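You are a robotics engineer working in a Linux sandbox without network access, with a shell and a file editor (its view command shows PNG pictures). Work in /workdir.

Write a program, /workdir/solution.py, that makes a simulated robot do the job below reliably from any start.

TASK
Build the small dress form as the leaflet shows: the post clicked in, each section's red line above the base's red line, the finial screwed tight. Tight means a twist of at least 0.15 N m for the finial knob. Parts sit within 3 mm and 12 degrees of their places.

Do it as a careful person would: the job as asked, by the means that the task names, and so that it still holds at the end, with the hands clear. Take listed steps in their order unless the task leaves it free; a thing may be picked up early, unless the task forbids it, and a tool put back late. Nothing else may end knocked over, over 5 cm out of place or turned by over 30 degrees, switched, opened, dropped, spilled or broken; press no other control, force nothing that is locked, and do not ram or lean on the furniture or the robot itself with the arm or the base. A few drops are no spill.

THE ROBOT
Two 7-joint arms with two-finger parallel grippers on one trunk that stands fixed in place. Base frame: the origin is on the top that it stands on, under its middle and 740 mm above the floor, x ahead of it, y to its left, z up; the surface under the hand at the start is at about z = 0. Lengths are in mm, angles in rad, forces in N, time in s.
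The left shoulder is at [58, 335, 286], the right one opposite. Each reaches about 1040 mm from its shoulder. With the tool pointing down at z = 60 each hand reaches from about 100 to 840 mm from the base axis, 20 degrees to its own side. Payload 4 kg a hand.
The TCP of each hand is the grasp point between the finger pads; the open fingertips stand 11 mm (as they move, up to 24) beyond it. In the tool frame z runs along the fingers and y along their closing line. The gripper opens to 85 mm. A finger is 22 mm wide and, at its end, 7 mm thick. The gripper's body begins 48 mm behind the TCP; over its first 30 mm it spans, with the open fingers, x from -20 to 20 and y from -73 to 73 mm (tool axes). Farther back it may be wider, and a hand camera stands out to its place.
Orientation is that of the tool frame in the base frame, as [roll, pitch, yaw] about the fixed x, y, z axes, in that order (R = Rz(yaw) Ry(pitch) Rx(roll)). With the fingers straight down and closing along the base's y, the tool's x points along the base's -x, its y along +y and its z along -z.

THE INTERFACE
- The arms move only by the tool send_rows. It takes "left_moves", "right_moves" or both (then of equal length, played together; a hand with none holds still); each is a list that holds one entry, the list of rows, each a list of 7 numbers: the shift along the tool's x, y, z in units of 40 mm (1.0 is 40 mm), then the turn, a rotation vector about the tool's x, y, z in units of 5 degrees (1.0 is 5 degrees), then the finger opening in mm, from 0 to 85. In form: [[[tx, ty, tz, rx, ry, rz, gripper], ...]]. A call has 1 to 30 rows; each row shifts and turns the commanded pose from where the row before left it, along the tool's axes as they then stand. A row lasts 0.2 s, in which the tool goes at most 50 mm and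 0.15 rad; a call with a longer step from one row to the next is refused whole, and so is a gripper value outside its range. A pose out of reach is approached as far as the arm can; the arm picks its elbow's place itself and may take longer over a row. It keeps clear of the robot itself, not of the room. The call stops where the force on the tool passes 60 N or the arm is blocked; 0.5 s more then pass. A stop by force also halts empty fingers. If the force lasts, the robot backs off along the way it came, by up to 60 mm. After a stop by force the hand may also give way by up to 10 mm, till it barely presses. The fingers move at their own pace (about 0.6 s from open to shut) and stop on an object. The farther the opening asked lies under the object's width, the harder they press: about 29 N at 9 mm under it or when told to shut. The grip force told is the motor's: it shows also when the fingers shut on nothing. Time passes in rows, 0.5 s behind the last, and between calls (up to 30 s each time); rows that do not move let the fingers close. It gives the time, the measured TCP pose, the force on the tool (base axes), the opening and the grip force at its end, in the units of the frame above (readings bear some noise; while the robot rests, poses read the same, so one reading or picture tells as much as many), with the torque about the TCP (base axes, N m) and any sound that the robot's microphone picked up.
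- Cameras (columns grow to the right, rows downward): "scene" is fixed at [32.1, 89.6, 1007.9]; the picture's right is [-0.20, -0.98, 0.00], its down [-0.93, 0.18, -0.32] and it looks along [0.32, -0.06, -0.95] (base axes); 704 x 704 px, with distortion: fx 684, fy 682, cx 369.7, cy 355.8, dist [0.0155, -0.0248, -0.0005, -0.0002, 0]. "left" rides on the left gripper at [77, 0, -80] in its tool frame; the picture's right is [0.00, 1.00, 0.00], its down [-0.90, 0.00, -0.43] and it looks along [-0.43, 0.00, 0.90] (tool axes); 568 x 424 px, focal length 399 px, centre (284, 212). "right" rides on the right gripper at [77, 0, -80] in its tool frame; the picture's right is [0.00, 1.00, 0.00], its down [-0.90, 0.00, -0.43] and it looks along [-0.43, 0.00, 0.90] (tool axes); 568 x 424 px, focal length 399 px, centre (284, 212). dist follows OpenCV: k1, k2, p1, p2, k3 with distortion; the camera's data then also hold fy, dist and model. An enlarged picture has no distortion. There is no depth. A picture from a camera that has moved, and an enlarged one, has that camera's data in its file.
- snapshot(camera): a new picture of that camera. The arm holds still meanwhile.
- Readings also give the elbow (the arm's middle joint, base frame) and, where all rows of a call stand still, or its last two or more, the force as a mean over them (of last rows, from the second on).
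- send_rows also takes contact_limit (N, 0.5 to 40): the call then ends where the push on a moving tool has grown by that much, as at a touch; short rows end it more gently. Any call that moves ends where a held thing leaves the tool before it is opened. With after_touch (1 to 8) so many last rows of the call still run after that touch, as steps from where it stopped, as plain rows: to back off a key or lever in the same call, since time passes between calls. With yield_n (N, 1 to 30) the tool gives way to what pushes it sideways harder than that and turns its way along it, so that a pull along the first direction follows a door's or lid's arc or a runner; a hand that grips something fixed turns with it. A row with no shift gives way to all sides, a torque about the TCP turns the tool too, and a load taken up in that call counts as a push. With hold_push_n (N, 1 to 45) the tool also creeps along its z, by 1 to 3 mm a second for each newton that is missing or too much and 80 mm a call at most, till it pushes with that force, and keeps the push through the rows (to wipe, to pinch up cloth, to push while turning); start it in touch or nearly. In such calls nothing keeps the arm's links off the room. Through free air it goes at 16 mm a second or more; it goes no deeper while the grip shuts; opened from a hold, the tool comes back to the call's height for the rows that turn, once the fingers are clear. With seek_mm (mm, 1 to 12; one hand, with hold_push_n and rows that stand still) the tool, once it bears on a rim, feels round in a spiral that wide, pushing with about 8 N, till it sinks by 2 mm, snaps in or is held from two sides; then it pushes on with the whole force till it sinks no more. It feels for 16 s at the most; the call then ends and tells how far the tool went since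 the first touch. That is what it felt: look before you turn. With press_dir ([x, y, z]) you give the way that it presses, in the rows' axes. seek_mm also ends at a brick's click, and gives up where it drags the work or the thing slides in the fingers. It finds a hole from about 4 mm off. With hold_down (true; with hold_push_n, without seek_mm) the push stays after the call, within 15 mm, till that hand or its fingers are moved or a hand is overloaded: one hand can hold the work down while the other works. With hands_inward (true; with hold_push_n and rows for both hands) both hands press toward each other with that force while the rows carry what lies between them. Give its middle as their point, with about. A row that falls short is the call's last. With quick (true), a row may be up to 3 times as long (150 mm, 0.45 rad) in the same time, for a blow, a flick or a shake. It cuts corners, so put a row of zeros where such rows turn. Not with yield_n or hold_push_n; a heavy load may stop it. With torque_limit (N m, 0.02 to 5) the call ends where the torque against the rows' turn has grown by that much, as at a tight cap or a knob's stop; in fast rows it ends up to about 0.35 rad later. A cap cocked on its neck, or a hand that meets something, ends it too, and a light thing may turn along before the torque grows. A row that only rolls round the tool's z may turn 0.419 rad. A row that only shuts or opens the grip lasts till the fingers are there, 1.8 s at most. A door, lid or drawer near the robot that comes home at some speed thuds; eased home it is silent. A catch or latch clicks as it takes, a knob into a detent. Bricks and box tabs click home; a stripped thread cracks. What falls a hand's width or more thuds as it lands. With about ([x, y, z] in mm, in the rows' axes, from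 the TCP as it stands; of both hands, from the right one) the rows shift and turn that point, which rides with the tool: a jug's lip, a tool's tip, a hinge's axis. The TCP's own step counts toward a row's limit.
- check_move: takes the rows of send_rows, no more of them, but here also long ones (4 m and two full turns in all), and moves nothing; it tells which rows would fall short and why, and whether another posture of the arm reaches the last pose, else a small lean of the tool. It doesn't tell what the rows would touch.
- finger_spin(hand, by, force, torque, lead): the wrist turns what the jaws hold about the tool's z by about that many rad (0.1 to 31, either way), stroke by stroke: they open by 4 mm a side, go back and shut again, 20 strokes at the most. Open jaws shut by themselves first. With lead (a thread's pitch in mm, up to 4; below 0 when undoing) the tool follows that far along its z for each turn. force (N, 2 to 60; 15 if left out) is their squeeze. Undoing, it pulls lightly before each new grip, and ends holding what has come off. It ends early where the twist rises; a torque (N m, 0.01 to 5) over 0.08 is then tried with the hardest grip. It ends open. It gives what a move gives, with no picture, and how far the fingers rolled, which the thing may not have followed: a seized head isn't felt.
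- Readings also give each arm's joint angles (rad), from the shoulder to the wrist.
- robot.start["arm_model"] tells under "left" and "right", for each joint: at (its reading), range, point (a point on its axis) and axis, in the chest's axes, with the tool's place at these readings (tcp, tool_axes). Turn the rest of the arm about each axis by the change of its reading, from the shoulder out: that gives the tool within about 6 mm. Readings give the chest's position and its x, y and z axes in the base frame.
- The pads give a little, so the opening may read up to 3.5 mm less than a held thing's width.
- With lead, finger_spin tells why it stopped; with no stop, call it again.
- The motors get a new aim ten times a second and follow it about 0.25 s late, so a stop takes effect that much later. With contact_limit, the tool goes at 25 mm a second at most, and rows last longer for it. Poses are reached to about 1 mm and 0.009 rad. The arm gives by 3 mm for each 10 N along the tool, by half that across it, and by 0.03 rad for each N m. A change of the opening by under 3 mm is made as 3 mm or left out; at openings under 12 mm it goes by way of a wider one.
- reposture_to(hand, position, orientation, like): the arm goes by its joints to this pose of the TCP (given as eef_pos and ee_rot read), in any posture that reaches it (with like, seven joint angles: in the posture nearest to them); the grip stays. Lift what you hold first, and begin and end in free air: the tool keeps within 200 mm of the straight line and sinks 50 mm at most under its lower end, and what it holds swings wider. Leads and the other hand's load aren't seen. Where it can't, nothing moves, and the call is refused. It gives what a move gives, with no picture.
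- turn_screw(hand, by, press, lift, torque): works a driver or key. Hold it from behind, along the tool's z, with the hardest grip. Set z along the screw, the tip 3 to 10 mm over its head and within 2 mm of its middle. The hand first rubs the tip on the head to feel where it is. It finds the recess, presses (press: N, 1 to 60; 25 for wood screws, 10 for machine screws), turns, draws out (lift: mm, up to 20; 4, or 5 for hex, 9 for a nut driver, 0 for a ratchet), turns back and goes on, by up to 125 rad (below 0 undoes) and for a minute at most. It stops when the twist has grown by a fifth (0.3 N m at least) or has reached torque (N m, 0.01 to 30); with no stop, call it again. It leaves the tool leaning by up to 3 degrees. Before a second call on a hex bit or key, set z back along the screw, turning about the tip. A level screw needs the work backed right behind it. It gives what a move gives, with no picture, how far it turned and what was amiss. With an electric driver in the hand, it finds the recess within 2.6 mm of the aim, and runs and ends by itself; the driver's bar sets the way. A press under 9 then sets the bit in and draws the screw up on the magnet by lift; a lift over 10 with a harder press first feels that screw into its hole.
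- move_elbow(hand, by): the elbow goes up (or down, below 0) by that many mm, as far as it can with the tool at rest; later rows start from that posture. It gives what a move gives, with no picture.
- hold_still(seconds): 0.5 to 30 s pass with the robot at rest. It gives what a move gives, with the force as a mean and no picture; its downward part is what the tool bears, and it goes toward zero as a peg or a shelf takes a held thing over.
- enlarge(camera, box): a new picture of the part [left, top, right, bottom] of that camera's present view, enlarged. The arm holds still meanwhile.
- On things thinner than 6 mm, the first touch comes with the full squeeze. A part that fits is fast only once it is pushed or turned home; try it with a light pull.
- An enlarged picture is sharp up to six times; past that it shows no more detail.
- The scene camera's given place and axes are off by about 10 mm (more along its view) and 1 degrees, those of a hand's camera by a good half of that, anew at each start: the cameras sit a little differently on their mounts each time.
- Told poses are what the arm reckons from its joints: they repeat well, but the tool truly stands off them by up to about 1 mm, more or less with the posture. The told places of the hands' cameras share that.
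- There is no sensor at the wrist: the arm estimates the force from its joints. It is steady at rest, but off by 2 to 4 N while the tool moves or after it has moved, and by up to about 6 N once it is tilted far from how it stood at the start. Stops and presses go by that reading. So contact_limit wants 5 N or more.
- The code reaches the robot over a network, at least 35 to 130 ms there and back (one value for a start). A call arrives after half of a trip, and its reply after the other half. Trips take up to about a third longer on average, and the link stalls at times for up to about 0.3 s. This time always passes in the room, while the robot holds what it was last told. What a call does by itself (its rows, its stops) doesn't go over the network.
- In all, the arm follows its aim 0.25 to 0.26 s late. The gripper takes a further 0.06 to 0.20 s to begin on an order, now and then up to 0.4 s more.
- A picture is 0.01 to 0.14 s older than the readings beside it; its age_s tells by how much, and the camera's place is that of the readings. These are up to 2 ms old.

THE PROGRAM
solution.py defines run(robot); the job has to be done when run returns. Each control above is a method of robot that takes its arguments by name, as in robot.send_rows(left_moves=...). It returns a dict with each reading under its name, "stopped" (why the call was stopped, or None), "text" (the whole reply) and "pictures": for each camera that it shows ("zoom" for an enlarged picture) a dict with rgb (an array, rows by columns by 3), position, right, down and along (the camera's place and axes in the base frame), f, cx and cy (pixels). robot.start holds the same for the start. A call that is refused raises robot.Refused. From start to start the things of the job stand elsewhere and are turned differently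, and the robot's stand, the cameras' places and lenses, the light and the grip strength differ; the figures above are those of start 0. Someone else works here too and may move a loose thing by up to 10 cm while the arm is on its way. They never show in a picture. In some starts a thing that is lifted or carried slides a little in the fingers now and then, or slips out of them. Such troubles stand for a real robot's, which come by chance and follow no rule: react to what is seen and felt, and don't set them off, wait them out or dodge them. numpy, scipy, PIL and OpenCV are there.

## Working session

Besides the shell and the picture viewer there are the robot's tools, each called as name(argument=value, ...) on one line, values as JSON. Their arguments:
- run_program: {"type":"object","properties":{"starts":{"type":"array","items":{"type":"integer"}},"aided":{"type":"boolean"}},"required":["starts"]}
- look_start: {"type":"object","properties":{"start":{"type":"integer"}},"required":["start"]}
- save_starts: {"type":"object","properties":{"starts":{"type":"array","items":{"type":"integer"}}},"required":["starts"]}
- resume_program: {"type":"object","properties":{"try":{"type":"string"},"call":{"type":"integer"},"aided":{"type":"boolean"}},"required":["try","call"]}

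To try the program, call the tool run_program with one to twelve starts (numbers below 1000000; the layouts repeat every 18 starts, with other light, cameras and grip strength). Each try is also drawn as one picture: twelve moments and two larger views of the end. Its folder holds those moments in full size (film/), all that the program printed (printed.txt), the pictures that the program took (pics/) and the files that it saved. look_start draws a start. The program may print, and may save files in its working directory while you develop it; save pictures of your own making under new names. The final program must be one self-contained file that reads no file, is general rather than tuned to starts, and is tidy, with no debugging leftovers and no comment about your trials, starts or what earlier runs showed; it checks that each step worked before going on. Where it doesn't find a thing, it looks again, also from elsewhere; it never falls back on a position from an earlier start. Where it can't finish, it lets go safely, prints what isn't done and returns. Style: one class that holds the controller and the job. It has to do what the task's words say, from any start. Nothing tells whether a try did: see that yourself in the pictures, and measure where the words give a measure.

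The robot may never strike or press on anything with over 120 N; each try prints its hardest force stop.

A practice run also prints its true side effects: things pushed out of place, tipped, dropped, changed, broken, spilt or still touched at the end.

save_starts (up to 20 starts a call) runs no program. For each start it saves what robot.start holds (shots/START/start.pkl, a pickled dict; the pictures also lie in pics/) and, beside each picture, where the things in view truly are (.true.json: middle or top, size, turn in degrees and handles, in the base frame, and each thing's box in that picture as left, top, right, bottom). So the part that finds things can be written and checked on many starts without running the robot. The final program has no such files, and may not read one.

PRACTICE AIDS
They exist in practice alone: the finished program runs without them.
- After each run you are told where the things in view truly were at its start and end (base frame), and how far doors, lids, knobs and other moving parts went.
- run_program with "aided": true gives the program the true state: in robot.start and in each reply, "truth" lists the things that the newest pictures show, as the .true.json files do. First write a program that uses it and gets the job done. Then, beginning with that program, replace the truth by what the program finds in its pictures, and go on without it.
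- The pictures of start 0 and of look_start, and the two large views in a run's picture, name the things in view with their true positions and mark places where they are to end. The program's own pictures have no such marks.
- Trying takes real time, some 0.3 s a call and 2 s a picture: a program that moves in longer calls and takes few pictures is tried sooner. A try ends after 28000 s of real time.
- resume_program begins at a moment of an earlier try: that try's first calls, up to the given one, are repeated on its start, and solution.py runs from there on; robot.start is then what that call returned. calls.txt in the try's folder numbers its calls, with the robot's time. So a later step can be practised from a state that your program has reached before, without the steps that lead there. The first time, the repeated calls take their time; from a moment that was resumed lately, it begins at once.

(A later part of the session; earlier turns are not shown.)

View /workdir/last078.png

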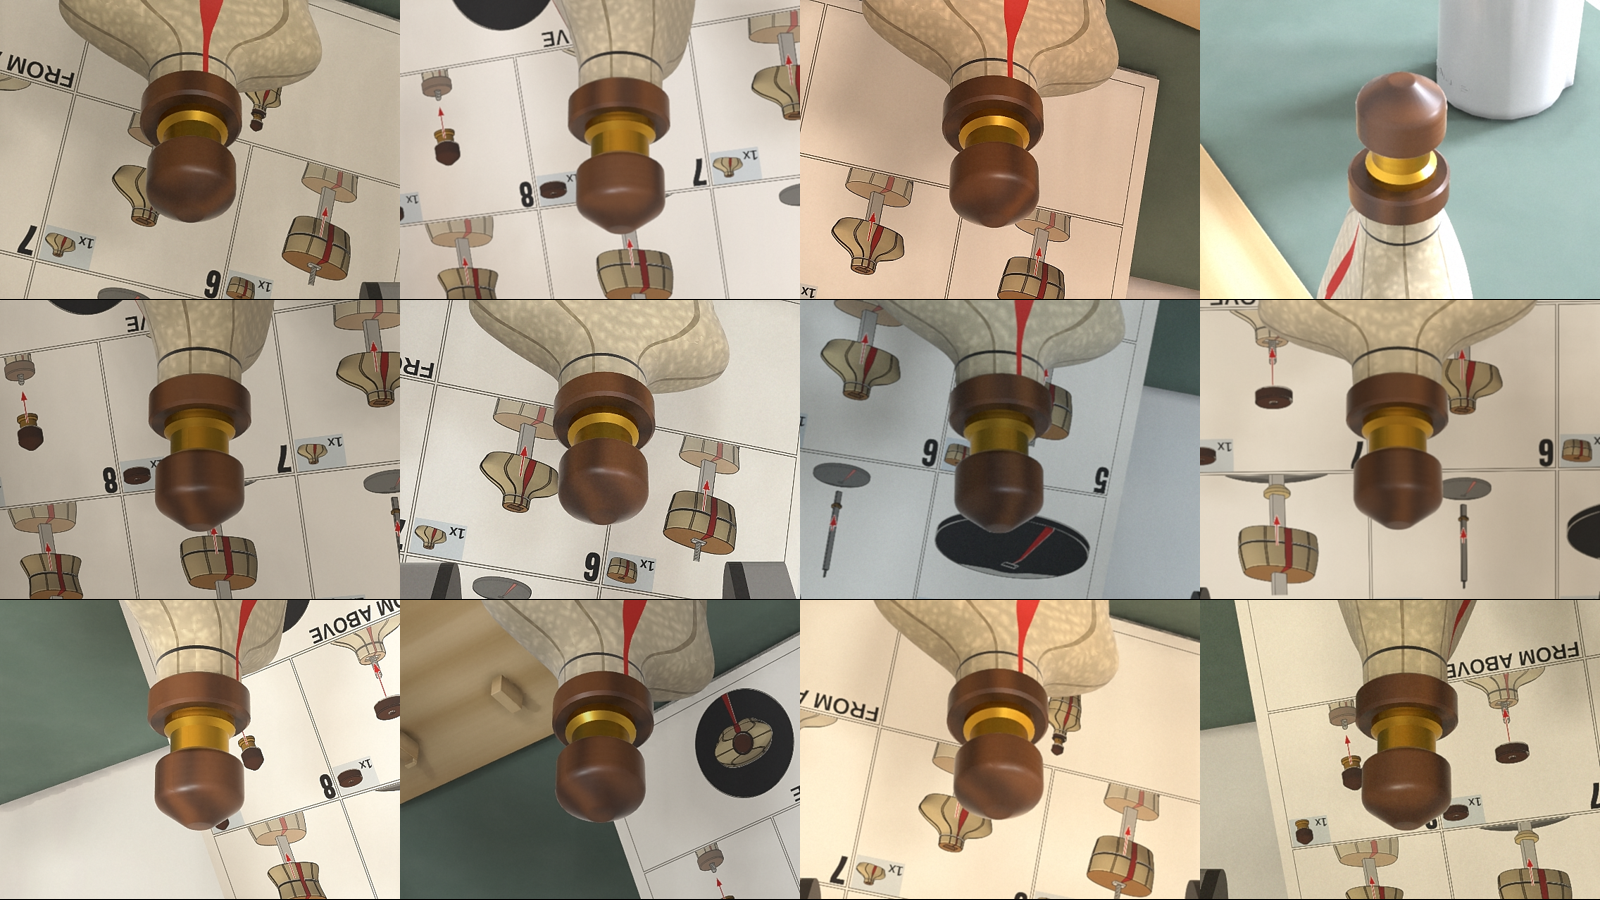

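```bash
cd /workdir && sed -n 1,480p solution.py
```

```text
"""Builds the small dress form: the post, four sections, the neck disc and the finial.

The parts are found by fitting models of their shapes to the hand cameras' pictures. One hand carries a part, by way of
the table where it needs a new grip, while the other hand's camera lines it up with the post. Poses are 4 x 4 matrices
in the base frame, in mm; a part's own frame stands on its foot, with z up the post and the red line toward -y.
"""
import contextlib
import functools
import itertools
import re
from types import SimpleNamespace

import cv2
import numpy as np
from numpy.linalg import inv, norm
from scipy import ndimage
from scipy.optimize import least_squares
from scipy.sparse.csgraph import dijkstra
from scipy.spatial import cKDTree
from scipy.spatial.transform import Rotation

HANDS = ("left", "right")
SIDE = {"left": 1, "right": -1}
OTHER = {"left": "right", "right": "left"}
UP = np.array([0.0, 0.0, 1.0])
# A hand's camera in its tool frame, as designed.
LENS = np.array([[0.0, -0.90275, -0.43018, 76.9],
                 [1.0, 0.0, 0.0, 0.0],
                 [0.0, -0.43018, 0.90275, -80.6],
                 [0.0, 0.0, 0.0, 1.0]])
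# Kinds of edge, and materials.
ANY, DARK, RED = range(3)
TABLE, WOOD, LINEN, CORK, WALNUT, BRASS, SCARLET, BLACK, STEEL, PAPER, BLUE, UNSEEN = range(12)
# Each material's redness, blueness and brightness against the table's (as logarithms), then their spreads.
PALETTE = np.array([(0.000, 0.00, 0.00, 0.020, 0.030, 0.40), (0.172, -0.21, 0.20, 0.018, 0.040, 0.30),
                    (0.160, -0.10, 0.00, 0.016, 0.035, 0.45), (0.250, -0.20, 0.12, 0.020, 0.028, 0.25),
                    (0.340, -0.14, -0.50, 0.045, 0.075, 0.28), (0.000, -0.80, -0.15, 0.150, 0.220, 0.45),
                    (0.950, 0.00, -0.50, 0.250, 0.090, 0.35), (0.185, 0.06, -0.75, 0.030, 0.045, 0.25),
                    (0.187, 0.02, 0.15, 0.020, 0.040, 0.28), (0.177, 0.05, 0.72, 0.020, 0.035, 0.18),
                    (0.127, 0.24, -0.10, 0.025, 0.050, 0.50)])
SPOKES = 72


class Unfinished(Exception):
    """The job cannot go on."""


class Mishap(Exception):
    """A step went wrong and has to be tried anew."""


# Geometry

def unit(vector):
    return vector / np.maximum(norm(vector, axis=-1, keepdims=True), 1e-9)


def turn(vector):
    return Rotation.from_rotvec(vector).as_matrix()


def frame(rotation=np.eye(3), at=(0, 0, 0)):
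    pose = np.eye(4)
    pose[:3, :3], pose[:3, 3] = rotation, at
    return pose


def spun(degrees, axis=UP):
    return frame(turn(np.radians(degrees) * np.asarray(axis)))


def lift(height):
    return frame(at=UP * height)


def twist(vector):
    return frame(turn(vector[3:]), vector[:3])


def untwist(pose):
    return np.concatenate([pose[:3, 3], Rotation.from_matrix(pose[:3, :3]).as_rotvec()])


def carry(poses, points):
    return np.asarray(points, float) @ np.swapaxes(poses[..., :3, :3], -1, -2) + (
        poses[..., None, :3, 3] if poses.ndim > 2 else poses[:3, 3])


def leaning(yaw, lean=0.0, at=(0, 0, 0)):
    """Tool pose with the camera toward `yaw`; a positive lean raises the camera over the fingers."""
    return frame(at=at) @ spun(yaw) @ spun(180, (1, 0, 0)) @ spun(lean, (0, 1, 0))


def leverage(tools, points, axes):
    """How each joint shifts the tool (in units of 400 mm) and turns it."""
    return np.concatenate([np.cross(axes, tools[:, None, :3, 3] - points) / 400, axes], 2)


def unwound(q):
    """Of the two sets of shoulder angles that give each posture, the one that is not wound round the back."""
    both = (np.array([q, q * [1, -1, 1, 1, 1, 1, 1] + [np.pi, 0, np.pi, 0, 0, 0, 0]]) + np.pi) % (2 * np.pi) - np.pi
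    faults = 2 * (np.abs(both[..., 0] - both[..., 2]) > np.pi) + (both[..., 1] < -0.2)
    return both[faults.argmin(0), np.arange(len(q))]


def tip_reach(width):
    return np.interp(width, [0, 14, 30, 50, 70, 85], [24, 24, 23.3, 21, 16.5, 11])


# Models of the parts, the hand and the robot's stand

def path(points, kind):
    """Marks along a line on a surface; seen from outside, the dark or red side is on its left."""
    marks = []
    for start, end in zip(points, points[1:]):
        count = int(np.clip(norm(end - start) / 2, 1, 5) + norm(end - start) / 6)
        places = start + np.outer((np.arange(count) + 0.5) / count, end - start)
        marks.append(np.column_stack([places, np.tile([*unit(end - start), kind], (count, 1))]))
    return np.vstack(marks)


def slot(a, b, z):
    return path(np.array([(a, b, z), (-a, b, z), (-a, -b, z), (a, -b, z), (a, b, z)])[::1 if z else -1], DARK)


def bore(radius, z):
    angles = np.linspace(0, 2 * np.pi, 25)[::1 if z else -1]
    return path(np.column_stack([radius * np.cos(angles), radius * np.sin(angles), 0 * angles + z]), DARK)


def wedge(spread, *stations):
    """Both borders of the red line, which runs along -y through the stations (radius, z)."""
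    left, right = (np.array([(side * r * spread, -r, z) for r, z in stations]) for side in (-1, 1))
    return np.vstack([path(left, RED), path(right[::-1], RED)])


def girth(profile, angles):
    """Radii of rows (z, half length, half depth behind, half depth in front, squareness, bulge of the breast)."""
    _, a, back, front, power, bulge = profile.T[..., None]
    radii = (np.abs(np.cos(angles) / a) ** power
             + np.abs(np.sin(angles) / np.where(angles > np.pi, front, back)) ** power) ** (-1 / power)
    radii += bulge * np.exp(-((np.abs(angles - 1.5 * np.pi) - 0.55) / 0.35) ** 2)
    return radii, np.dstack([radii * np.cos(angles), radii * np.sin(angles), radii * 0 + profile[:, :1]])


def thinned(points, pitch):
    return np.unique(np.round(points / pitch), axis=0, return_index=True)[1]


def loft(profile, paint, rings=(), marks=()):
    """A body from rows as in `girth`, or (z, radius) where it is round; `paint` gives the material at x, y, z."""
    profile = np.array([(*row, 0)[:6] if len(row) > 2 else (row[0], *[row[1]] * 3, 2, 0) for row in profile], float)
    radii, loops = girth(profile, np.linspace(0, 2 * np.pi, SPOKES + 1))
    levels = profile[:, 0] + 1e-6 * np.arange(len(profile))

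    def around(loop):
        return np.vstack([loop[1:], loop[1]]) - np.vstack([loop[-2], loop[:-1]])

    points, normals, marks = [], [], list(marks)
    hull = [loops[0] * [1e-3, 1e-3, 1], *loops, loops[-1] * [1e-3, 1e-3, 1]]
    for low, high in zip(hull, hull[1:]):
        for share in np.linspace(0, 1, 2 + int(norm(high[0] - low[0]) / 3)):
            points.append(low + share * (high - low))
            normals.append(unit(np.cross(around(points[-1]), high - low)))
    for level, kind, way in rings:
        marks.append(path(np.apply_along_axis(lambda line: np.interp(level, levels, line), 0, loops)[::way], kind))
    keep = thinned(np.vstack(points), min(4, radii.max() / 6))
    skin, outward, marks = np.vstack(points)[keep], np.vstack(normals)[keep], np.vstack(marks)
    marks = np.hstack([marks, outward[cKDTree(skin).query(marks[:, :3])[1]]])
    middle = UP * skin[:, 2].mean()
    return SimpleNamespace(points=np.array(points), normals=np.array(normals), marks=marks, levels=levels, radii=radii,
                           height=profile[-1, 0], middle=middle, span=norm(skin - middle, axis=1).max(), skin=skin,
                           outward=outward, paint=paint(*skin.T) + np.zeros(len(skin), int))


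def section(tape, tape_width, *rows):
    """A foam section: linen sides with seams, tape and the red line, and cork ends round a slot."""
    profile = np.array([(*row, 0)[:6] for row in rows])
    top, (_, a, back, front, power, _) = profile[-1, 0], profile.T[..., None]

    def meridian(degrees):
        x, y = (np.sign(v) * abs(v) ** (2 / power) for v in (np.cos(np.radians(degrees)), np.sin(np.radians(degrees))))
        return girth(profile, np.arctan2(y * np.where(y < 0, front, back), x * a) % (2 * np.pi))[1][:, 0]

    def paint(x, y, z):
        areas = [(abs(x) < 7.5) & (abs(y) < 4.5), abs(x) < -0.15 * y, z % top < 0.01]
        return np.select(areas, [BLACK, SCARLET, CORK], LINEN)

    bands = [(266.4, 273.6, RED), (0, 3.8, DARK), (176.2, 180, DARK)]
    bands += [(seam - 1.8, seam + 1.8, DARK) for seam in (60, 120, 240, 300)]
    marks = [path(line, kind) for low, high, kind in bands for line in (meridian(high), meridian(low)[::-1])]
    x, y, _ = meridian(273.6)[-1]
    marks += [slot(7.5, 4.5, top), slot(7.5, 4.5, 0), wedge(-x / y, (4.5, top), (-y, top))]
    rings = [(top, ANY, 1), (0, ANY, 1), (tape - tape_width / 2, DARK, 2), (tape + tape_width / 2, DARK, -2)]
    return loft(profile, paint, rings, marks)


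BAR = (6.8, 3.85, 3.85, 12)
SHAPES = {
    "base": loft([(1.2, 73.8), (10, 75), (12.7, 73.4), (28, 22)],
                 lambda x, y, z: np.where(abs(x) < -0.07 * y, SCARLET, BLACK),
                 (), [slot(7.15, 4.15, 28), wedge(0.0695, (4.15, 28), (22, 28), (73.4, 12.7))]),
    "post": loft([(0, *BAR), (34, *BAR), (34, 8.1), (40.2, 14), (43.8, 14), (43.8, *BAR), (223.2, *BAR),
                  (223.2, 2.9), (243, 2.9), (244, 2.1)], lambda x, y, z: np.where(abs(z - 39) < 5, BRASS, STEEL),
                 [(z, ANY, 1) for z in (0, 43.7, 223.1)]),
    "hip": section(17.6, 2.0, (0, 42.5, 26.9, 24.8, 2.36), (7.5, 43.7, 28.3, 25.7, 2.36), (15, 44.1, 29, 26, 2.36),
                   (22.5, 43.9, 28.9, 26, 2.36), (30, 42.8, 28, 25.8, 2.36), (37.5, 41, 26.3, 25.2, 2.36),
                   (45, 38.3, 24.4, 24.4, 2.36)),
    "waist": section(23.0, 2.0, (0, 38.4, 24.5, 24.6, 2.36), (7.5, 36.2, 22.8, 24, 2.36), (15, 33.3, 21.2, 23, 2.36),
                     (22.5, 31.6, 20.3, 22.5, 2.36), (30, 31.7, 20.4, 22.7, 2.36), (37.5, 32.6, 20.9, 23.3, 2.36),
                     (45, 33.4, 21.5, 24.2, 2.36)),
    "bust": section(22.6, 1.9, (0, 33.5, 21.6, 24.3, 2.38), (7, 35.3, 22.5, 26, 2.38, 0.3),
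                    (14, 36.7, 23.1, 27.7, 2.38, 1.2), (21, 37.9, 23.5, 29, 2.38, 2.4), (28, 38.8, 24, 28.8, 2.38, 2),
                    (35, 39.2, 24.3, 27, 2.38, 0.6), (42, 39.4, 24.5, 25.2, 2.38)),
    "shoulder": section(38.8, 1.0, (0, 39.6, 24.6, 25.4, 2.38), (6, 42.9, 24, 23.9, 2.34), (12, 46, 22.1, 21, 2.31),
                        (18, 45.4, 19.6, 17.6, 2.26), (24, 35.1, 17.3, 15.5, 2.21), (30, 20.4, 15.6, 14.1, 2.17),
                        (35, 15.4, 14.4, 12.7, 2.13), (40, 14.2, 13.2, 12.6, 2.09), (48, 13.3, 12.9, 12.4, 2.04)),
    "disc": loft([(0, 15), (1, 16), (9, 16), (10, 15)], lambda x, y, z: WALNUT, (), [bore(3.5, 10), bore(3.5, 0)]),
    "finial": loft([(0, 10.9), (3.1, 10.9), (4.9, 8.95), (12.2, 8.95), (15.3, 13.35), (26.8, 13.1), (34, 3.9)],
                   lambda x, y, z: np.where(z < 12.3, BRASS, WALNUT), [(0, ANY, 1), (12.2, ANY, 1)], [bore(2.6, 0)]),
    "finger": loft([(-60, 10, 16, 2, 8), (-12, 10, 10, 2, 8), (0, 10, 4, 2, 8)], lambda x, y, z: BLACK, [(0, ANY, 1)]),
}
SECTIONS = ("hip", "waist", "bust", "shoulder")
ORDER = ("post", *SECTIONS, "disc", "finial")
KINDS = (("base",), ("post",), SECTIONS, ("disc", "finial"))
ROUND = np.array([spun(angle) for angle in range(0, 360, 15)])
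SYMMETRY = {"post": ROUND[::12], "disc": ROUND, "finial": ROUND, **{name: ROUND[:1] for name in SECTIONS}}


@functools.cache
def hand_balls(width):
    """The hand as balls (x, y, z, radius with margin) in the tool frame; the pads come first."""
    half, tip = width / 2, tip_reach(width)
    balls = [(x, side * (half + 4), tip - z, 4) for side in (-1, 1) for x in (-7.5, 0, 7.5) for z in range(4, 38, 8)]
    for side, x, share in itertools.product((-1, 1), (-10, 10), np.linspace(0, 1, 4)):
        for ys, zs, radius in (((half + 20, 62), (tip - 46, -75), 13), ((half + 12, 8), (tip - 40, -60), 12)):
            balls.append((x, side * np.interp(share, (0, 1), ys), np.interp(share, (0, 1), zs), radius))
    balls += [(0, y, -85, 27) for y in (-18, 18)] + [(0, 0, z, 42) for z in (-115, -150)]
    balls += [(-47, y, z, 17) for y in (-9, 9) for z in (-96, -114)] + [(85, 0, -105, 28), (58, 0, -128, 24)]
    balls += [(62, y, -156, 30) for y in (-32, 0, 32)] + [(0, 0, z, 56) for z in range(-190, -320, -30)]
    return np.array(balls, float)


def part_balls(name):
    skin = SHAPES[name].skin
    return np.pad(skin[thinned(skin, 14.0)], ((0, 0), (0, 1)), constant_values=4.0)


def ball_points(balls):
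    index = np.arange(60) + 0.5
    z = index / 30 - 1
    spread = np.column_stack([np.sqrt(1 - z * z) * np.cos(2.4 * index), np.sqrt(1 - z * z) * np.sin(2.4 * index), z])
    return (balls[:, None, :3] + balls[:, None, 3:] * spread).reshape(-1, 3)


def sheet_points(corner, along, across, pitch):
    lines = [np.linspace(0, 1, int(norm(side) / pitch) + 1)[:, None] * side for side in (along, across)]
    return (corner + lines[0][:, None] + lines[1]).reshape(-1, 3)


# The robot's mast with a wide margin, its head and foot, and the arms' columns.
STAND = ball_points(np.vstack([np.linspace((-19, 0, 110, 40), (-190, 0, 950, 40), 40),
                               np.linspace((-150, 0, 870, 75), (-90, 0, 850, 75), 5),
                               np.linspace((-40, 0, 105, 25), (50, 0, 105, 25), 5),
                               np.linspace((0, 0, 0, 55), (0, 0, 60, 50), 3),
                               *(np.linspace((60, y, 0, 48), (60, y, 290, 54), 25) for y in (-330, 330))]))
# Postures from which to start solving for an arm's joints.
SEEDS = np.array([(0.5 + swivel, 0.5, swivel, 1.8, roll, pitch, 0)
                  for swivel in (-1.2, 0, 1.2) for roll in (-1, 1) for pitch in (-1, 1)])
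# The map of the table: its corner, the size of a cell and the number of cells.
GRID = np.array([-100.0, -900.0])
CELL = 2.0
GRID_SHAPE = (500, 900)
# How far the walls, ahead and to the right, stand off the table at least.
WALL_GAP = (0, 13)
# Heights: a parts board, the floor and rim of the base's socket, the post's collar and its stud.
BOARD = 9.0
SOCKET_FLOOR = 10.0
SOCKET_RIM = 28.0
COLLAR = 43.8
STUD = 20.8
# How far a hand stands off a grip, a part hovers over the form, and the jaws ease off foam.
BACK_OFF = 70.0
HOVER = 20.0
EASE = 0.5


def grip_ways(name):
    """Ways to hold a part, each as the tool's pose at the place of contact, how far back the TCP stands, and a cost."""
    if name == "post":
        leans = (-75, -65, -55, -45, -35, 55, 65, 75, 85)
        # A flat hand grips higher up, to keep its wrist off what lies on the table.
        return [(leaning(yaw, lean, UP * (z + 8 * (lean > 80))), depth,
                 0.6 * (lean > 0) + 0.5 * (z > 100) + abs(abs(lean) - 45) / 40 + depth / 3 - 4)
                for yaw in (0, 90) for z in (80, 160) for lean in leans for depth in (13, 22)]
    if name == "finial":
        by_the_foot = [(leaning(0, lean, UP * 2), 17, 6) for lean in (-155, -135, -110, 110, 135, 155, 180)]
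        by_the_ends = [(lift(17) @ spun(roll, (1, 0, 0)) @ leaning(0), 18, 6) for roll in (-90, 90)]
        return [(leaning(0, 0, UP * 21), 7, 0), (leaning(0, 180, UP * 21), 15, 1), *by_the_foot, *by_the_ends] + [
            (leaning(0, lean, UP * 21) @ frame(at=(-offset * np.sin(np.radians(2 * lean)), 0, 0)), depth,
             abs(abs(lean) % 90 - 45) / 30 + 3 - offset)
            for lean in (-135, -125, -65, -55, -45, -35, 35, 45, 55, 65, 90, 115, 135)
            for offset, depth in ((3, 15.3), (0, 18.5))]
    if name == "disc":
        return ([(leaning(0, 0, UP * 5), 21, 0)] + [(leaning(0, lean, UP * 5), 18, 3) for lean in (-55, 55)]
                + [(leaning(0, lean, UP * 8.5) @ frame(at=(6.5 * np.sign(lean), 0, 0)), 18.6, abs(lean) / 30)
                   for lean in (-50, -35, -20, 20, 35, 50)])
    height = SHAPES[name].height
    flip = lift(height) @ spun(180, (0, 1, 0))
    ways = [(spun(yaw) @ leaning(0, lean, (-np.sign(lean) * offset, 0, 29)), 0, abs(lean) / 100 + offset / 15)
            for yaw in (0, 180) for lean in (0, -20, 20, -30, -38, -45, 45, 52, 60, 70)
            for offset in (0, 8, 16) if lean or not offset]
    ways += [(leaning(yaw, lean, UP * 29), 8, 1.5) for yaw in (0, 180) for lean in (0, -25, 25)]
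    flipped = [(flip @ spun(yaw) @ leaning(0, lean, (-np.sign(lean) * offset, 0, 29)), depth, 1) for yaw in (0, 180)
               for lean, offset, depth in ((0, 0, 0), (0, 0, 8), (-30, 8, 6), (30, 8, 6), (-45, 8, 0), (45, 8, 0))]
    flank = UP * 16 * (name != "shoulder")
    by_the_ends = [(lift(height / 2) @ spun(roll, (1, 0, 0)) @ leaning(yaw, lean, flank), 18, 1)
                   for roll in (-90, 90) for yaw in (0, 180) for lean in (-25, 0, 25)]
    if name == "shoulder":
        return (flipped + by_the_ends + [(leaning(yaw, 0, UP * 42), 18, 0) for yaw in range(0, 360, 30)]
                + [(leaning(yaw, lean, UP * 44), 20, 2) for yaw in (90, 270) for lean in (-75, -60, -45, 45, 60, 75)])
    lengthwise = [(side @ leaning(yaw, lean, UP * (height - 6)), 13 if name == "hip" else 8, 3)
                  for side in (np.eye(4), flip) for yaw in (90, 270) for lean in (-20, 0, 20)]
    return ways + flipped + lengthwise + by_the_ends


@functools.cache
def grips(name, spare):
    """The ways in which the hand fits round a part, centred on what lies between its pads, opened by `spare` more."""
    shape, found = SHAPES[name], []
    tree = cKDTree(shape.skin)
    for contact, depth, cost in grip_ways(name):
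        x, y, z = carry(inv(contact @ lift(-depth)), shape.points.reshape(-1, 3)).T
        width = 50
        for _ in range(2):
            between = y[(np.abs(x) < 11) & (z > -16) & (z < min(21.5, tip_reach(width) + 1))]
            width = np.ptp(between)
        pose, balls = contact @ frame(at=(0, between.min() + width / 2, -depth)), hand_balls(round(width))[30:]
        if width < 81.5 and (tree.query(carry(pose, balls[:, :3]))[0] > balls[:, 3] - 2).all():
            found.append(SimpleNamespace(pose=pose, width=width, gape=min(85, width + spare), cost=cost))
    return found


# Finding the parts in pictures

def inside(shape, points, margin=-0.2):
    row = np.interp(points[..., 2], shape.levels, np.arange(len(shape.levels)))
    spoke = np.arctan2(points[..., 1], points[..., 0]) % (2 * np.pi) * SPOKES / (2 * np.pi)
    radius = ndimage.map_coordinates(shape.radii, [row, spoke], order=1, mode="nearest")
    return ((np.hypot(points[..., 0], points[..., 1]) < radius + margin)
            & (points[..., 2] > shape.levels[0] - margin / 2) & (points[..., 2] < shape.height + margin / 2))


def shift(name, pose, other):
    """How far apart two poses of a part put any bit of it."""
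    skin = SHAPES[name].skin
    return norm(carry(pose, skin) - carry(other, skin), axis=1).max()


def outline(shape, eye, covers):
    """The edges that show from `eye` past the covers: their points, their normals across the sight, and their kinds."""
    facing = ((eye - shape.points) * shape.normals).sum(-1)
    rim = []
    for a, b in ((np.s_[:-1], np.s_[1:]), (np.s_[:, :-1], np.s_[:, 1:])):
        flips = facing[a] * facing[b] < 0
        share = (facing[a][flips] / (facing[a][flips] - facing[b][flips]))[:, None]
        rim.append(np.hstack([v[a][flips] * (1 - share) + v[b][flips] * share for v in (shape.points, shape.normals)]))
    rim, marks = np.vstack(rim), shape.marks
    rim = rim[np.hypot(rim[:, 0], rim[:, 1]) > 0.5]
    marks = marks[(marks[:, 6] == ANY) | ((unit(eye - marks[:, :3]) * marks[:, 7:]).sum(1) > 0.3)]
    points = np.vstack([marks[:, :3], rim[:, :3]])
    sight = unit(eye - points)
    across = unit(np.vstack([np.cross(marks[:, 3:6], sight[:len(marks)]), rim[:, 3:]]))
    kinds = np.concatenate([marks[:, 6], np.full(len(rim), ANY)]).astype(int)
    keep = np.unique(np.round(points / 1.2) @ [1, 1e3, 1e6], return_index=True)[1]
    keep = keep[~inside(shape, points[keep, None] + sight[keep, None] * np.geomspace(0.8, 90, 16)[:, None]).any(1)]
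    for name, pose in covers:
        lines = points[keep, None] + sight[keep, None] * np.arange(0, 250, 5.0)[:, None]
        keep = keep[~inside(SHAPES[name], carry(inv(pose), lines), 1.5).any(1)]
    return points[keep], across[keep], kinds[keep]


def pixels(shot, local):
    return shot.centre + shot.f * local[..., :2] / local[..., 2:]


def unmasked(shot):
    """Where the picture is not hidden by the hand's own fingers."""
    mask = np.ones(shot.rgb.shape[:2], np.uint8)
    half, tip = shot.width / 2, tip_reach(shot.width)
    for box in (((-12, 12), (half - 0.5, half + 15), (tip - 45, tip + 1.5)),
                ((-20, 20), (half - 1, half + 35), (-60, tip - 38))):
        for side in (-1, 1):
            corners = carry(inv(shot.camera) @ shot.tool, np.array(list(itertools.product(*box))) * [1, side, 1])
            cv2.fillConvexPoly(mask, cv2.convexHull(pixels(shot, corners).round().astype(np.int32)), 0)
    return mask


def tones(shot, blur):
    """Brightness, redness and yellowness of a picture."""
    if blur not in shot.cache:
        rgb = shot.rgb.astype(np.float32)
        rgb *= 110 / np.percentile(rgb[::4, ::4].mean(2), 70)
        total = rgb.sum(2) + 30
        planes = [np.log(total + 30), 3 * (rgb[..., 0] - rgb[..., 1]) / total, 3 * (rgb[..., 1] - rgb[..., 2]) / total]
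        shot.cache[blur] = cv2.GaussianBlur(np.dstack(planes).astype(np.float32), (0, 0), blur)
    return shot.cache[blur]


def match(shape, pose, shot, reach, covers):
    """For each edge point of the shape: how far across it (mm) the picture's edges lie, and how clear they are."""
    to_camera = inv(shot.camera) @ pose
    points, across, kinds = outline(shape, inv(to_camera)[:3, 3], covers)
    local = carry(to_camera, points)
    uv = pixels(shot, local)
    seen = (local[:, 2] > 20) & (ndimage.map_coordinates(unmasked(shot), uv.T[::-1], order=0) > 0)
    if seen.sum() < 10 + 0.15 * len(seen):
        return None
    points, across, kinds, local, uv = (values[seen] for values in (points, across, kinds, local, uv))
    normal = (across @ to_camera[:3, :3].T)[:, :2]
    flat, scale = unit(normal), shot.f / local[:, 2] / norm(normal, axis=1)
    step = max(0.5, round(reach * np.median(scale) / 6) / 2)
    offsets = np.arange(-14, 15) * step
    where = (uv[:, None] + flat[:, None] * offsets[:, None]).astype(np.float32)
    along = (flat[:, None, ::-1] * [2, -2] * max(step, 1)).astype(np.float32)
    line = np.mean([cv2.remap(tones(shot, max(1.0, 0.8 * step)), where + k * along, None, cv2.INTER_LINEAR,
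                              borderMode=cv2.BORDER_REPLICATE) for k in (-1, 0, 1)], 0)
    slope = (line[:, 2:] - line[:, :-2]) * max(1, 1 / step)
    answer = np.choose(kinds[:, None], [norm(slope * [0.6, 2, 2], axis=2), slope[..., 0] * 0.6, -slope[..., 1]])
    before, here, after = answer[:, :-2], np.maximum(answer[:, 1:-1], 0), answer[:, 2:]
    peak = (here > before) & (here >= after)
    fine = np.where(peak, (before - after) / (2 * np.minimum(before + after - 2 * here, -1e-9)), 0)
    clear = peak * here ** 2 / (here ** 2 + 0.06 ** 2) * np.sqrt(here / answer.max(1, keepdims=True).clip(1e-6))
    jacobian = np.hstack([across, np.cross(points - shape.middle, across)])
    return jacobian, (offsets[2:-2] + fine * step) / scale[:, None], clear


def fit(name, pose, shots, slack, reaches, covers=(), leeway=0.5):
    """Moves a part onto the pictures' edges. `slack` is the doubt in mm and degrees.

    The score, from 0 to 1, is the share of its edges that are found within about `leeway` mm.
    """
    shape, middle = SHAPES[name], frame(at=SHAPES[name].middle)
    start, stiff = pose, 1 / (np.array(slack, float) * np.repeat([1, np.pi / 180], 3)) ** 2
    stiff[5] *= 1e8 if name in ("disc", "finial") else 1
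    for reach in reaches:
        found = [m for m in (match(shape, pose, shot, reach, covers) for shot in shots) if m]
        if not found:
            return pose, 0.0
        jacobian, gaps, clear = map(np.vstack, zip(*found))
        drift, change = untwist(inv(start @ middle) @ pose @ middle), np.zeros(6)
        for width in reach * np.array([0.7, 0.5, 0.35, 0.25, 0.2, 0.2]):
            miss = gaps - (jacobian @ change)[:, None]
            like = clear * np.exp(-0.5 * (miss / width) ** 2)
            weight, miss = like.max(1), miss[np.arange(len(miss)), like.argmax(1)]
            scaled = jacobian.T * weight / (3 * width) ** 2
            change += np.linalg.solve(scaled @ jacobian + np.diag(stiff), scaled @ miss - stiff * (drift + change))
        pose = pose @ middle @ twist(change) @ inv(middle)
    return pose, (clear * np.exp(-0.5 * ((gaps - (jacobian @ change)[:, None]) / leeway) ** 2)).max(1).mean()


def hues(rgb):
    light = np.log(cv2.GaussianBlur(rgb.astype(np.float32), (0, 0), 1.2) + 6)
    red, blue = light[..., 0] - light[..., 1], light[..., 2] - light[..., 1]
    return np.dstack([red + 0.55 * blue, blue, light[..., 1]])


def table_colour(shot):
    """The colour of the table in a wide picture, where it is the greenest of the large areas."""
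    colours = hues(shot.rgb).reshape(-1, 3)
    return np.median(colours[colours[:, 0] < np.percentile(colours[:, 0], 10) + 0.05], 0)


def materials(shot, table):
    """The likeliest material at each pixel. Glare takes redness away, and where it is white it counts as paper."""
    colours, glare = hues(shot.rgb) - table, cv2.blur(shot.rgb, (3, 3)) > 249
    for brightness in (0.3, 1):
        gaps = (colours[..., None, :] - PALETTE[:, :3]) / PALETTE[:, 3:]
        gaps[glare[..., :1] & (gaps[..., 0] < 0), 0] = 0
        labels = (np.log1p(gaps ** 2 @ [1, 1, brightness] / 6) * 4.5 + 0.4 * np.log(PALETTE[:, 3:]).sum(1)).argmin(-1)
```

```bash
cd /workdir && sed -n 481,900p solution.py
```

```text
        labels[glare[..., 1]] = PAPER
        ground = labels <= WOOD
        if ground.mean() > 0.1:
            colours[..., 2] -= np.median((colours[..., 2] - PALETTE[labels, 2])[ground])
    return cv2.medianBlur(labels.astype(np.uint8), 3)


def labels_at(shot, points):
    last = np.array(shot.labels.shape[::-1]) - 1
    uv = pixels(shot, carry(inv(shot.camera), points)).round().clip(0, last).astype(int)
    return shot.labels[uv[..., 1], uv[..., 0]]


@functools.cache
def rests(name):
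    """Every way in which a part can lie, as poses with its middle at the origin, and how high that middle then is."""
    shape = SHAPES[name]
    rolls = np.array([spun(angle, (1, 0, 0)) @ frame(at=-shape.middle) for angle in range(0, 360, 2)])
    heights = -carry(rolls, shape.skin)[..., 2].min(1)
    steady = (heights == ndimage.minimum_filter1d(heights, 17, mode="wrap")) & (heights < 50)
    steady[{"base": 1, "disc": 46, "post": 91, "finial": 91}.get(name, 180):] = False
    yaws = np.array([spun(angle) for angle in range(0, 360, 4 if name == "post" else 15)])
    return (yaws @ rolls[steady, None]).reshape(-1, 4, 4), np.repeat(heights[steady], len(yaws))


@functools.cache
def layings(name):
    """Poses in which to let go of a part on level ground, the state that each leaves it in, and how unsure that is.

    A section may also be let go at a tilt, to tip onto its foot or roll onto its side; last comes which poses are such.
    """
    (turns, heights), found = rests(name), []
    for rest in turns[heights < 1.5 * heights.min()][::90 if name == "post" else 24]:
        upright = rest[2, 2] > 0.99
        tilts = ([spun(angle, (1, 0, 0)) for angle in (-38, -30, 30, 38)] if upright else
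                 [spun(angle) for angle in (-70, -55, 55, 70) if rest[2, 2] > -0.9])
        for yaw in ROUND[::24 if upright and name not in SECTIONS else 2]:
            state = found[-1][1] + 1 if found else 0
            found += [(yaw @ rest @ turned, state, 1.0 - upright, False) for turned in SYMMETRY[name]]
            found += [(yaw @ rest @ tilt, state, 9 - 2 * np.trace(tilt), True) for tilt in tilts if name in SECTIONS]
    poses, states, risks, tilted = map(np.array, zip(*found))
    poses[:, :3, 3] -= carry(poses, [SHAPES[name].middle])[:, 0]
    poses[:, 2, 3] -= carry(poses, SHAPES[name].skin)[..., 2].min(1)
    return poses, states, risks, tilted


@functools.cache
def patches(name, count):
    """About `count` samples of a part's surface: places, normals, and what each material found there is worth."""
    shape = SHAPES[name]
    telling = shape.paint == (BRASS if name == "post" else SCARLET)
    keep = np.random.default_rng(0).random(len(shape.skin)) < count / len(shape.skin) * np.where(telling, 3, 1)
    worth = np.full((keep.sum(), UNSEEN + 1), -1.0)
    worth[:, [*set(shape.paint), PAPER, UNSEEN, *(LINEN, CORK) * (name == "base")]] = 0
    worth[np.arange(keep.sum()), shape.paint[keep]] = 1
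    return shape.skin[keep], shape.outward[keep], worth * len(shape.skin) / count


def likeness(name, poses, shots, count=400):
    """For each pose: how much of the part's visible surface has the right colour less the wrong, and how much shows."""
    points, normals, worth = patches(name, count)
    gain, shown = np.zeros((2, len(poses)))
    for shot in shots:
        eyes = carry(inv(poses), [shot.camera[:3, 3]])[:, 0]
        facing = np.maximum(unit(eyes - SHAPES[name].middle) @ normals.T, 0)
        found = labels_at(shot, carry(poses, points))
        gain += (facing * worth[np.arange(len(points)), found]).sum(1)
        shown += (facing * (found != UNSEEN)).sum(1) * worth.max()
    return gain, shown


def coloured(name, pose, shots):
    """Whether the pictures show a part's colours where it is taken to be; of the shiny post only the collar counts."""
    if name == "post":
        collar = carry(pose, SHAPES[name].skin[SHAPES[name].paint == BRASS])
        return any((labels_at(shot, collar) == BRASS).mean() > 0.3 for shot in shots)
    (gain,), (shown,) = likeness(name, pose[None], shots, 1500)
    return gain > 0.2 * shown


def rays(shot, uv, height):
    """Where the lines of sight through these pixels cross a level plane."""
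    sight = np.column_stack([(uv - shot.centre) / shot.f, np.ones(len(uv))]) @ shot.camera[:3, :3].T
    return shot.camera[:3, 3] + sight * ((height - shot.camera[2, 3]) / np.minimum(sight[:, 2], -1e-3))[:, None]


def bare_table(shot):
    return np.argwhere(ndimage.binary_opening(shot.labels == TABLE, np.ones((9, 9))))[:, ::-1]


def table_extent(shots):
    """How far ahead and to the right the pictures show the table to go."""
    points = [rays(shot, bare_table(shot), 0)[:, :2] * (1, -1) for shot in shots]
    return np.max([(0, 0), *(np.percentile(some, 99.8, 0) for some in points if len(some) > 2000)], 0)


def table_top(shot):
    """The part of a picture that lies within the table's edges."""
    mask, bare = np.zeros(shot.labels.shape, np.uint8), bare_table(shot)
    if len(bare):
        cv2.fillConvexPoly(mask, cv2.convexHull(bare.astype(np.int32)), 1)
    return ndimage.maximum_filter(mask, 21) > 0


def in_sight(spots, shot, tree, margin):
    """Whether the line from the camera to each spot passes everything in `tree` by the margin."""
    return tree.query(np.linspace(spots, shot.camera[:3, 3], 40), distance_upper_bound=margin)[0].min(0) >= margin


def places(name, shot, tree, count):
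    """Up to `count` places on the table that look like the part from above and that nothing in `tree` hides."""
    shape, (turns, heights) = SHAPES[name], rests(name)
    scale = shot.f / shot.camera[2, 3]
    window, pitch, share = {"base": (2, 12, 0.3), "post": (0.7, 6, 0.5)}.get(name, (0.7, 6, 0.7))
    size, stride = int(window * shape.radii.max() * scale) + 1, int(pitch * scale) + 1
    dense = ndimage.uniform_filter(np.isin(shot.labels, shape.paint).astype(float), size)[::stride, ::stride]
    uv = np.argwhere((dense > share) & table_top(shot)[::stride, ::stride])[:, ::-1] * stride
    spots = rays(shot, uv, 20)
    keep = in_sight(spots, shot, tree, 16)
    uv, spots, found = uv[keep], spots[keep], []
    if keep.any():
        poses = np.repeat(turns[:, None], len(uv), 1)
        poses[..., :3, 3] += [rays(shot, uv, height + 6) for height in heights]
        gain, shown = np.array([likeness(name, row, [shot], 120) for row in poses]).transpose(1, 0, 2)
        gain = (gain * (gain > 0.3 * shown)).max(0)
        while gain.max() > 0 and len(found) < count:
            found.append(spots[gain.argmax()])
            gain[norm(spots - found[-1], axis=1) < 1.3 * shape.span] = 0
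    return found


def climb(name, pose, shots):
    """Shifts and turns a guess at a part's pose until its colours agree best with the pictures."""
    shape, rng = SHAPES[name], np.random.default_rng(0)
    tilt = 0.7 * (name != "base") / shape.span
    for size in (5, 5, 4, 3, 2.5, 2, 1.5, 1):
        steps = rng.normal(size=(80, 6)) * size * [1, 1, 1, tilt, tilt, 1 / shape.span]
        middle = frame(at=carry(pose, shape.middle))
        gain = likeness(name, np.array([middle @ twist(step) @ inv(middle) @ pose for step in steps]), shots)[0]
        pose = middle @ twist(steps[np.argsort(-gain)[:6]].mean(0)) @ inv(middle) @ pose
    return pose


def proposals(name, place, shots, turns, count):
    """Poses near a place, turned in the ways given and unlike each other, whose colours agree with the pictures."""
    grid = np.array(list(itertools.product(range(-12, 13, 4), range(-12, 13, 4), [6]))) + place * [1, 1, 0]
    poses = np.repeat(turns[:, None], len(grid), 1)
    poses[..., :3, 3] += grid - carry(turns, SHAPES[name].skin)[..., 2].min(1)[:, None, None] * UP
    tries = np.array([row[likeness(name, row, shots, 120)[0].argmax()] for row in poses])
    chosen = []
    for pose in tries[np.argsort(-likeness(name, tries, shots, 1500)[0])]:
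        if len(chosen) < count and all(np.trace(pose[:3, :3].T @ other[:3, :3]) < 2 for other in chosen):
            chosen.append(pose)
    return [climb(name, pose, shots) for pose in chosen]


def rivals(name, pose, shots):
    """Poses that are easily taken for this one."""
    if name == "base":
        turned = pose @ np.array([spun(angle) for angle in range(0, 360, 3)])
        return [turned[likeness(name, turned, shots, 6000)[0].argmax()]]
    if name == "post":
        slid = np.array([lift(up) @ pose @ way @ lift(along) for way in (np.eye(4), lift(223) @ spun(180, (1, 0, 0)))
                         for up in range(-24, 25, 4) for along in range(-40, 41, 4)])
        return slid[np.argsort(-likeness(name, slid, shots, 1500)[0])[:8]]
    return [pose @ spun(180)]


def recognise(name, place, shots, covers, tumbled):
    """The best score and pose of a part near a place: colours propose ways in which it may lie, and edges decide.

    A part that has tumbled may lean on something, so that it can be turned any way.
    """
    def settle(pose):
        swing = {"base": (2, 2, 8), "post": (8, 8, 0.3)}.get(name, (8, 8, 8))
        pose = fit(name, pose, shots, (5, 5, 5, *swing), (8, 5, 3, 2), covers)[0]
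        scores = [fit(name, pose, [shot], (2, 2, 2, 0.7, 0.7, 0.7), (2, 1.5), covers, 0.3)[1] for shot in shots]
        return np.mean([score for score in scores if score] or 0) * coloured(name, pose, shots), pose

    def better(best, poses):
        return max([best, *map(settle, poses)], key=lambda result: result[0])

    turns, count = rests(name)[0], 3
    if tumbled and name not in ("base", "post"):
        turns = [frame(rotation) for rotation in Rotation.random(900, 0).as_matrix()] @ frame(at=-SHAPES[name].middle)
        count = 6
    best = better((-1, None), proposals(name, place, shots, turns, count))
    best = better(best, rivals(name, best[1], shots))
    return better(best, [best[1] @ spun(90)] * (name == "post"))


def bedded(name, pose):
    """A pose as seen from afar, corrected so that the part rests on the table or a board if it nearly does."""
    lowest = carry(pose, SHAPES[name].skin)[:, 2].min()
    sunk = BOARD * (lowest > BOARD / 2) - lowest
    return lift(sunk * (abs(sunk) < 4 and name != "post")) @ pose


class DressFormBuilder:
    """Drives both arms, finds the parts with the hand cameras and stacks them on the base."""

    def __init__(self, robot):
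        self.robot = robot
        self.state = robot.start
        self.chest = np.array(robot.start["chest position"], float)
        self.links = {hand: {key: np.array(value, float) for key, value in robot.start["arm_model"][hand].items()}
                      for hand in HANDS}
        self.aim = {hand: self.reading(hand) for hand in HANDS}
        self.opening = {hand: 85.0 for hand in HANDS}
        self.trail = {hand: [] for hand in HANDS}
        self.lenses = {hand: [] for hand in HANDS}
        self.mounts = {hand: np.eye(4) for hand in HANDS}
        self.chance = np.random.default_rng(0)
        self.table = {}
        self.sightings = np.zeros((2, *GRID_SHAPE))
        self.floor = np.zeros(GRID_SHAPE)
        self.room = np.zeros((0, 3))
        self.extent = np.array([570.0, 600.0])
        self.poses = {}
        self.built = []
        self.current = self.held = None
        self.last_seen = frame(at=(300, 0, 0))
        self.busy = HANDS[0]
        self.clicked = self.tight = False

    # Kinematics and clearance

    def reading(self, hand):
        rotation = Rotation.from_euler("xyz", self.state[hand + "_ee_rot"]).as_matrix()
        return frame(rotation, self.state[hand + "_eef_pos"])

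    def joints(self, hand):
        return np.array(self.state[hand + "_joint angles"], float)

    def chain(self, hand, q):
        """Tool poses, joint points and joint axes for rows of joint angles."""
        links = self.links[hand]
        rotation, shift = np.tile(np.eye(3), (len(q), 1, 1)), np.tile(self.chest, (len(q), 1))
        points, axes = np.empty((2, len(q), 7, 3))
        for i, (point, axis) in enumerate(zip(links["point"], unit(links["axis"]))):
            points[:, i], axes[:, i] = rotation @ point + shift, rotation @ axis
            angle, cross = (q[:, i] - links["at"][i])[:, None, None], np.cross(np.eye(3), axis)
            rotation = rotation @ (np.eye(3) + np.sin(angle) * cross + (1 - np.cos(angle)) * (cross @ cross))
            shift = points[:, i] - rotation @ point
        tools = np.tile(np.eye(4), (len(q), 1, 1))
        tools[:, :3, :3], tools[:, :3, 3] = rotation @ links["tool_axes"].T, rotation @ links["tcp"] + shift
        return tools, points, axes

    def solve(self, hand, q, goals, steps, afresh=False):
        """Joint angles for each goal, with the elbow high and the joints off their ends, and which of them fit."""
        low, high = self.links[hand]["range"].T
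        for left in range(steps, -1, -1):
            tools, points, axes = self.chain(hand, q)
            turns = Rotation.from_matrix(goals[:, :3, :3] @ tools[:, :3, :3].transpose(0, 2, 1)).as_rotvec()
            miss = np.hstack([(goals[:, :3, 3] - tools[:, :3, 3]) / 400, turns])
            if not left:
                return q, norm(miss, axis=1) < 0.01
            jacobian = leverage(tools, points, axes)
            ease = -0.8 * np.clip((2 * q - low - high) / (high - low), -1, 1) ** 7
            ease[:, :3] += np.cross(axes[:, :3], points[:, 3:4] - points[:, :3])[..., 2] / 1500
            ease *= afresh and left > 2
            rest = miss[..., None] - jacobian.transpose(0, 2, 1) @ ease[..., None]
            damped = jacobian.transpose(0, 2, 1) @ jacobian + 1e-3 * np.eye(6)
            move = ease + (jacobian @ np.linalg.solve(damped, rest))[..., 0]
            q = q + move / np.maximum(1, np.abs(move).max(1, keepdims=True) / 0.6)
            if afresh:
                q[:, 1::2] = np.clip(q[:, 1::2], low[1::2], high[1::2])
                q = unwound(q)

    def arm_points(self, hand):
        points, balls = self.chain(hand, self.joints(hand)[None])[1][0], hand_balls(round(self.opening[hand]))[30::2]
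        links = [np.linspace((*points[i], 60), (*points[i + 2], 60), 10) for i in (1, 3)]
        return ball_points(np.vstack([*links, np.column_stack([carry(self.aim[hand], balls[:, :3]), balls[:, 3]])]))

    def obstacles(self, hand, *skip):
        """Everything that this hand has to keep off, as a search tree; a part that is lost may be on the form."""
        poses = dict(self.poses)
        if self.held and self.held.hand != hand:
            poses[self.held.name] = self.carried()
        elif self.current and not self.held:
            poses.setdefault(self.current, self.seat(self.current))
        parts = [carry(pose, SHAPES[name].skin) for name, pose in poses.items() if name not in skip]
        return cKDTree(np.vstack([STAND, self.room, self.arm_points(OTHER[hand]), *parts]))

    def wall_gap(self, points):
        return (self.extent + WALL_GAP - points[..., :2] * (1, -1)).min(-1)

    def hand_gap(self, tree, tools, balls):
        """How far the balls, carried by each tool pose, stay from things; negative where they touch the ground."""
        centres = carry(tools, balls[:, :3])
        gap = np.minimum(tree.query(centres, distance_upper_bound=100)[0], self.wall_gap(centres))
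        gap = np.minimum(gap, 100) - balls[:, 3]
        cells = np.moveaxis((centres[..., :2] - GRID) / CELL, -1, 0)
        over = centres[..., 2] - balls[:, 3] - ndimage.map_coordinates(self.floor, cells, order=0)
        return np.where(over < 1, np.minimum(gap, over - 1), gap).min(-1)

    def arm_gap(self, hand, tree, q):
        """How far the links stay from things and the hand from its own upper arm.

        Near a singular posture, where the arm misjudges the force on the tool, the gap counts as small too.
        """
        tools, points, axes = self.chain(hand, q)
        jacobian = leverage(tools, points, axes)
        freedom = np.sqrt(np.abs(np.linalg.eigvalsh(jacobian.transpose(0, 2, 1) @ jacobian)[:, 0]))
        shoulder, elbow, wrist = points[:, 1], points[:, 3], points[:, 5]
        upper = np.linspace(shoulder, elbow, 8, axis=1)
        links = np.hstack([upper[:, 4:], np.linspace(elbow, wrist, 6, axis=1)])
        gaps = [tree.query(links, distance_upper_bound=120)[0], self.wall_gap(links) - 28, links[..., 2]]
        gap = np.min(gaps, (0, 2)) - 62
        own = carry(tools, [(0, 0, 0), (0, 0, -80), (70, 0, -120), (0, 0, -190)])
        return np.min([gap, norm(own[:, :, None] - upper[:, None], axis=3).min((1, 2)) - 110, 1000 * freedom - 50], 0)

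    def reach(self, hand, tree, routes, caution):
        """For each route of tool poses: what it costs to follow it from several postures, and those postures."""
        low, high = self.links[hand]["range"].T
        seeds = np.vstack([SEEDS, self.joints(hand)])
        goals = np.repeat(routes, len(seeds), 0)
        first, fits = self.solve(hand, np.tile(seeds, (len(routes), 1)), goals[:, 0], 22, afresh=True)
        live, q, cost = np.arange(len(first)), first, np.zeros(len(first))
        for i in range(routes.shape[1]):
            if i:
                q, fits = self.solve(hand, q, goals[live, i], 5)
            margin, gap = np.minimum(q - low, high - q), self.arm_gap(hand, tree, q)
            strain = (12 * (np.maximum(0.4 - margin, 0) ** 2).sum(1) + 4 * np.maximum(0.4 - np.abs(q[:, 5]), 0)
                      + 8 * np.maximum(0.8 - np.abs(q[:, 3]), 0)
                      + np.maximum(30 - gap, 0) / 20 + np.maximum(550 - self.chain(hand, q)[1][:, 3, 2], 0) / 150)
            good = fits & (margin.min(1) > 0.05 + 0.015 * caution) & (gap > 2 * caution)
            cost[live] = np.where(good, np.maximum(cost[live], strain), np.inf)
            live, q = live[good], q[good]
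            if not len(live):
                break
        cost += 0.06 * np.abs(first - self.joints(hand)).sum(1)
        return cost.reshape(len(routes), -1), first.reshape(len(routes), -1, 7)

    def rate(self, hand, tree, routes, widths, caution=0):
        """Like `reach`, for a bundle of routes per entry of `widths`; the hand has to pass clear at those widths.

        `caution` widens the margins, by so many mm at the gripper's body.
        """
        def balls(width):
            plain = hand_balls(round(width))
            return plain + np.outer(np.clip(-plain[:, 2] / 80, 0, 2), (0, 0, 0, caution))

        dense = np.concatenate([routes[:, :, :1], *np.linspace(routes[:, :, :-1], routes[:, :, 1:], 5)[1:]], 2)
        gap = np.array([np.min([self.hand_gap(tree, tools, balls(width)) for width in some], (0, 2))
                        for tools, some in zip(dense, widths)])
        size, clear = (*gap.shape, len(SEEDS) + 1), gap > 0
        cost, q = np.full(size, np.inf), np.zeros((*size, 7))
        if clear.any():
            cost[clear], q[clear] = self.reach(hand, tree, routes[clear], caution)
        return cost + 2 * (np.maximum(12 - gap[..., None], 0) / 12) ** 2, q

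    # Motion

    def assume(self, hand, pose):
        """Takes the tool to be at a pose, unless the reading, which is noisy, clearly says otherwise."""
        gap = untwist(inv(pose) @ self.reading(hand))
        agrees = norm(gap[:3]) < 3.5 and norm(gap[3:]) < 0.03
        self.aim[hand] = pose if agrees else self.reading(hand)
        return agrees

    def note(self, reply):
        """Takes in a reply: the post's click, a place where an arm touched something, a part gone from the fingers."""
        self.state = reply
        self.clicked |= "snap" in reply["text"]
        for hand in HANDS:
            self.assume(hand, self.aim[hand])
            if re.search(hand + r" [a-z ]*arm leant", reply["text"]):
                self.room = np.vstack([self.room, reply[hand + "_elbow"]])
        held = self.held
        if held and (reply[held.hand + "_width"] < 0.4 * held.width or reply[held.hand + "_finger_force"] < 0.8
                     or "left the tool" in reply["text"]):
            self.last_seen, self.held = self.carried(), None
            raise Mishap("it slipped out of the fingers")
        return reply

    def send(self, hand, rows, **options):
        return self.note(self.robot.send_rows(**{hand + "_moves": [rows]}, **options))

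    def rest(self, hand, rows=1, **options):
        return self.send(hand, [[0, 0, 0, 0, 0, 0, self.opening[hand]]] * rows, **options)

    def jaws(self, hand, opening):
        self.opening[hand] = float(opening)
        return self.rest(hand)[hand + "_width"]

    def glide(self, hand, goal, stride=30.0, **options):
        """Moves the tool in a straight line; tells whether it got there."""
        start = self.aim[hand]
        way = untwist(inv(start) @ goal)
        count = int(np.ceil(max(norm(way[:3]) / stride, 250 * norm(way[3:]) / stride, 1)))
        rows = [[*(turn(-way[3:] * i / count) @ way[:3] / count / 40), *np.degrees(way[3:]) / count / 5,
                 self.opening[hand]] for i in range(count)]
        for i in range(0, count, 30):
            if self.send(hand, np.array(rows[i:i + 30]).tolist(), **options)["stopped"]:
                done = untwist(inv(start) @ self.reading(hand))[:3] @ way[:3] / max(way[:3] @ way[:3], 1)
                self.assume(hand, start @ twist(way * done))
                return False
        return self.assume(hand, goal)

    def laden(self, hand):
        return self.held is not None and self.held.hand == hand

    def load_balls(self, hand):
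        balls = hand_balls(round(self.state[hand + "_width"]))
        if self.laden(hand):
            load = part_balls(self.held.name)
            balls = np.vstack([balls, np.column_stack([carry(self.held.pose, load[:, :3]), load[:, 3]])])
        return balls

    def waypoints(self, hand, ends):
        """Random postures: beside and over the ends of a way, along the tool's line between them, and far afield."""
        (low, high), rng = self.links[hand]["range"].T, self.chance
        tools, picks = self.chain(hand, ends)[0], rng.integers(1, len(ends), 300)
        shares, scatter = rng.random((300, 2)), np.linspace(0.1, 1.1, 300)[:, None]
        guesses = ends[0] + shares[:, :1] * (ends[picks] - ends[0])
        guesses = rng.normal(guesses, scatter ** 2).clip(low + 0.1, high - 0.1)
        between = self.chain(hand, guesses)[0]
        between[:, :3, 3] = (tools[0, :3, 3] + shares[:, [0, 0, 1]] * (tools[picks] - tools[0])[:, :3, 3]
                             + rng.uniform((-80, -80, 0), (80, 80, 100), (300, 3)) * scatter)
```

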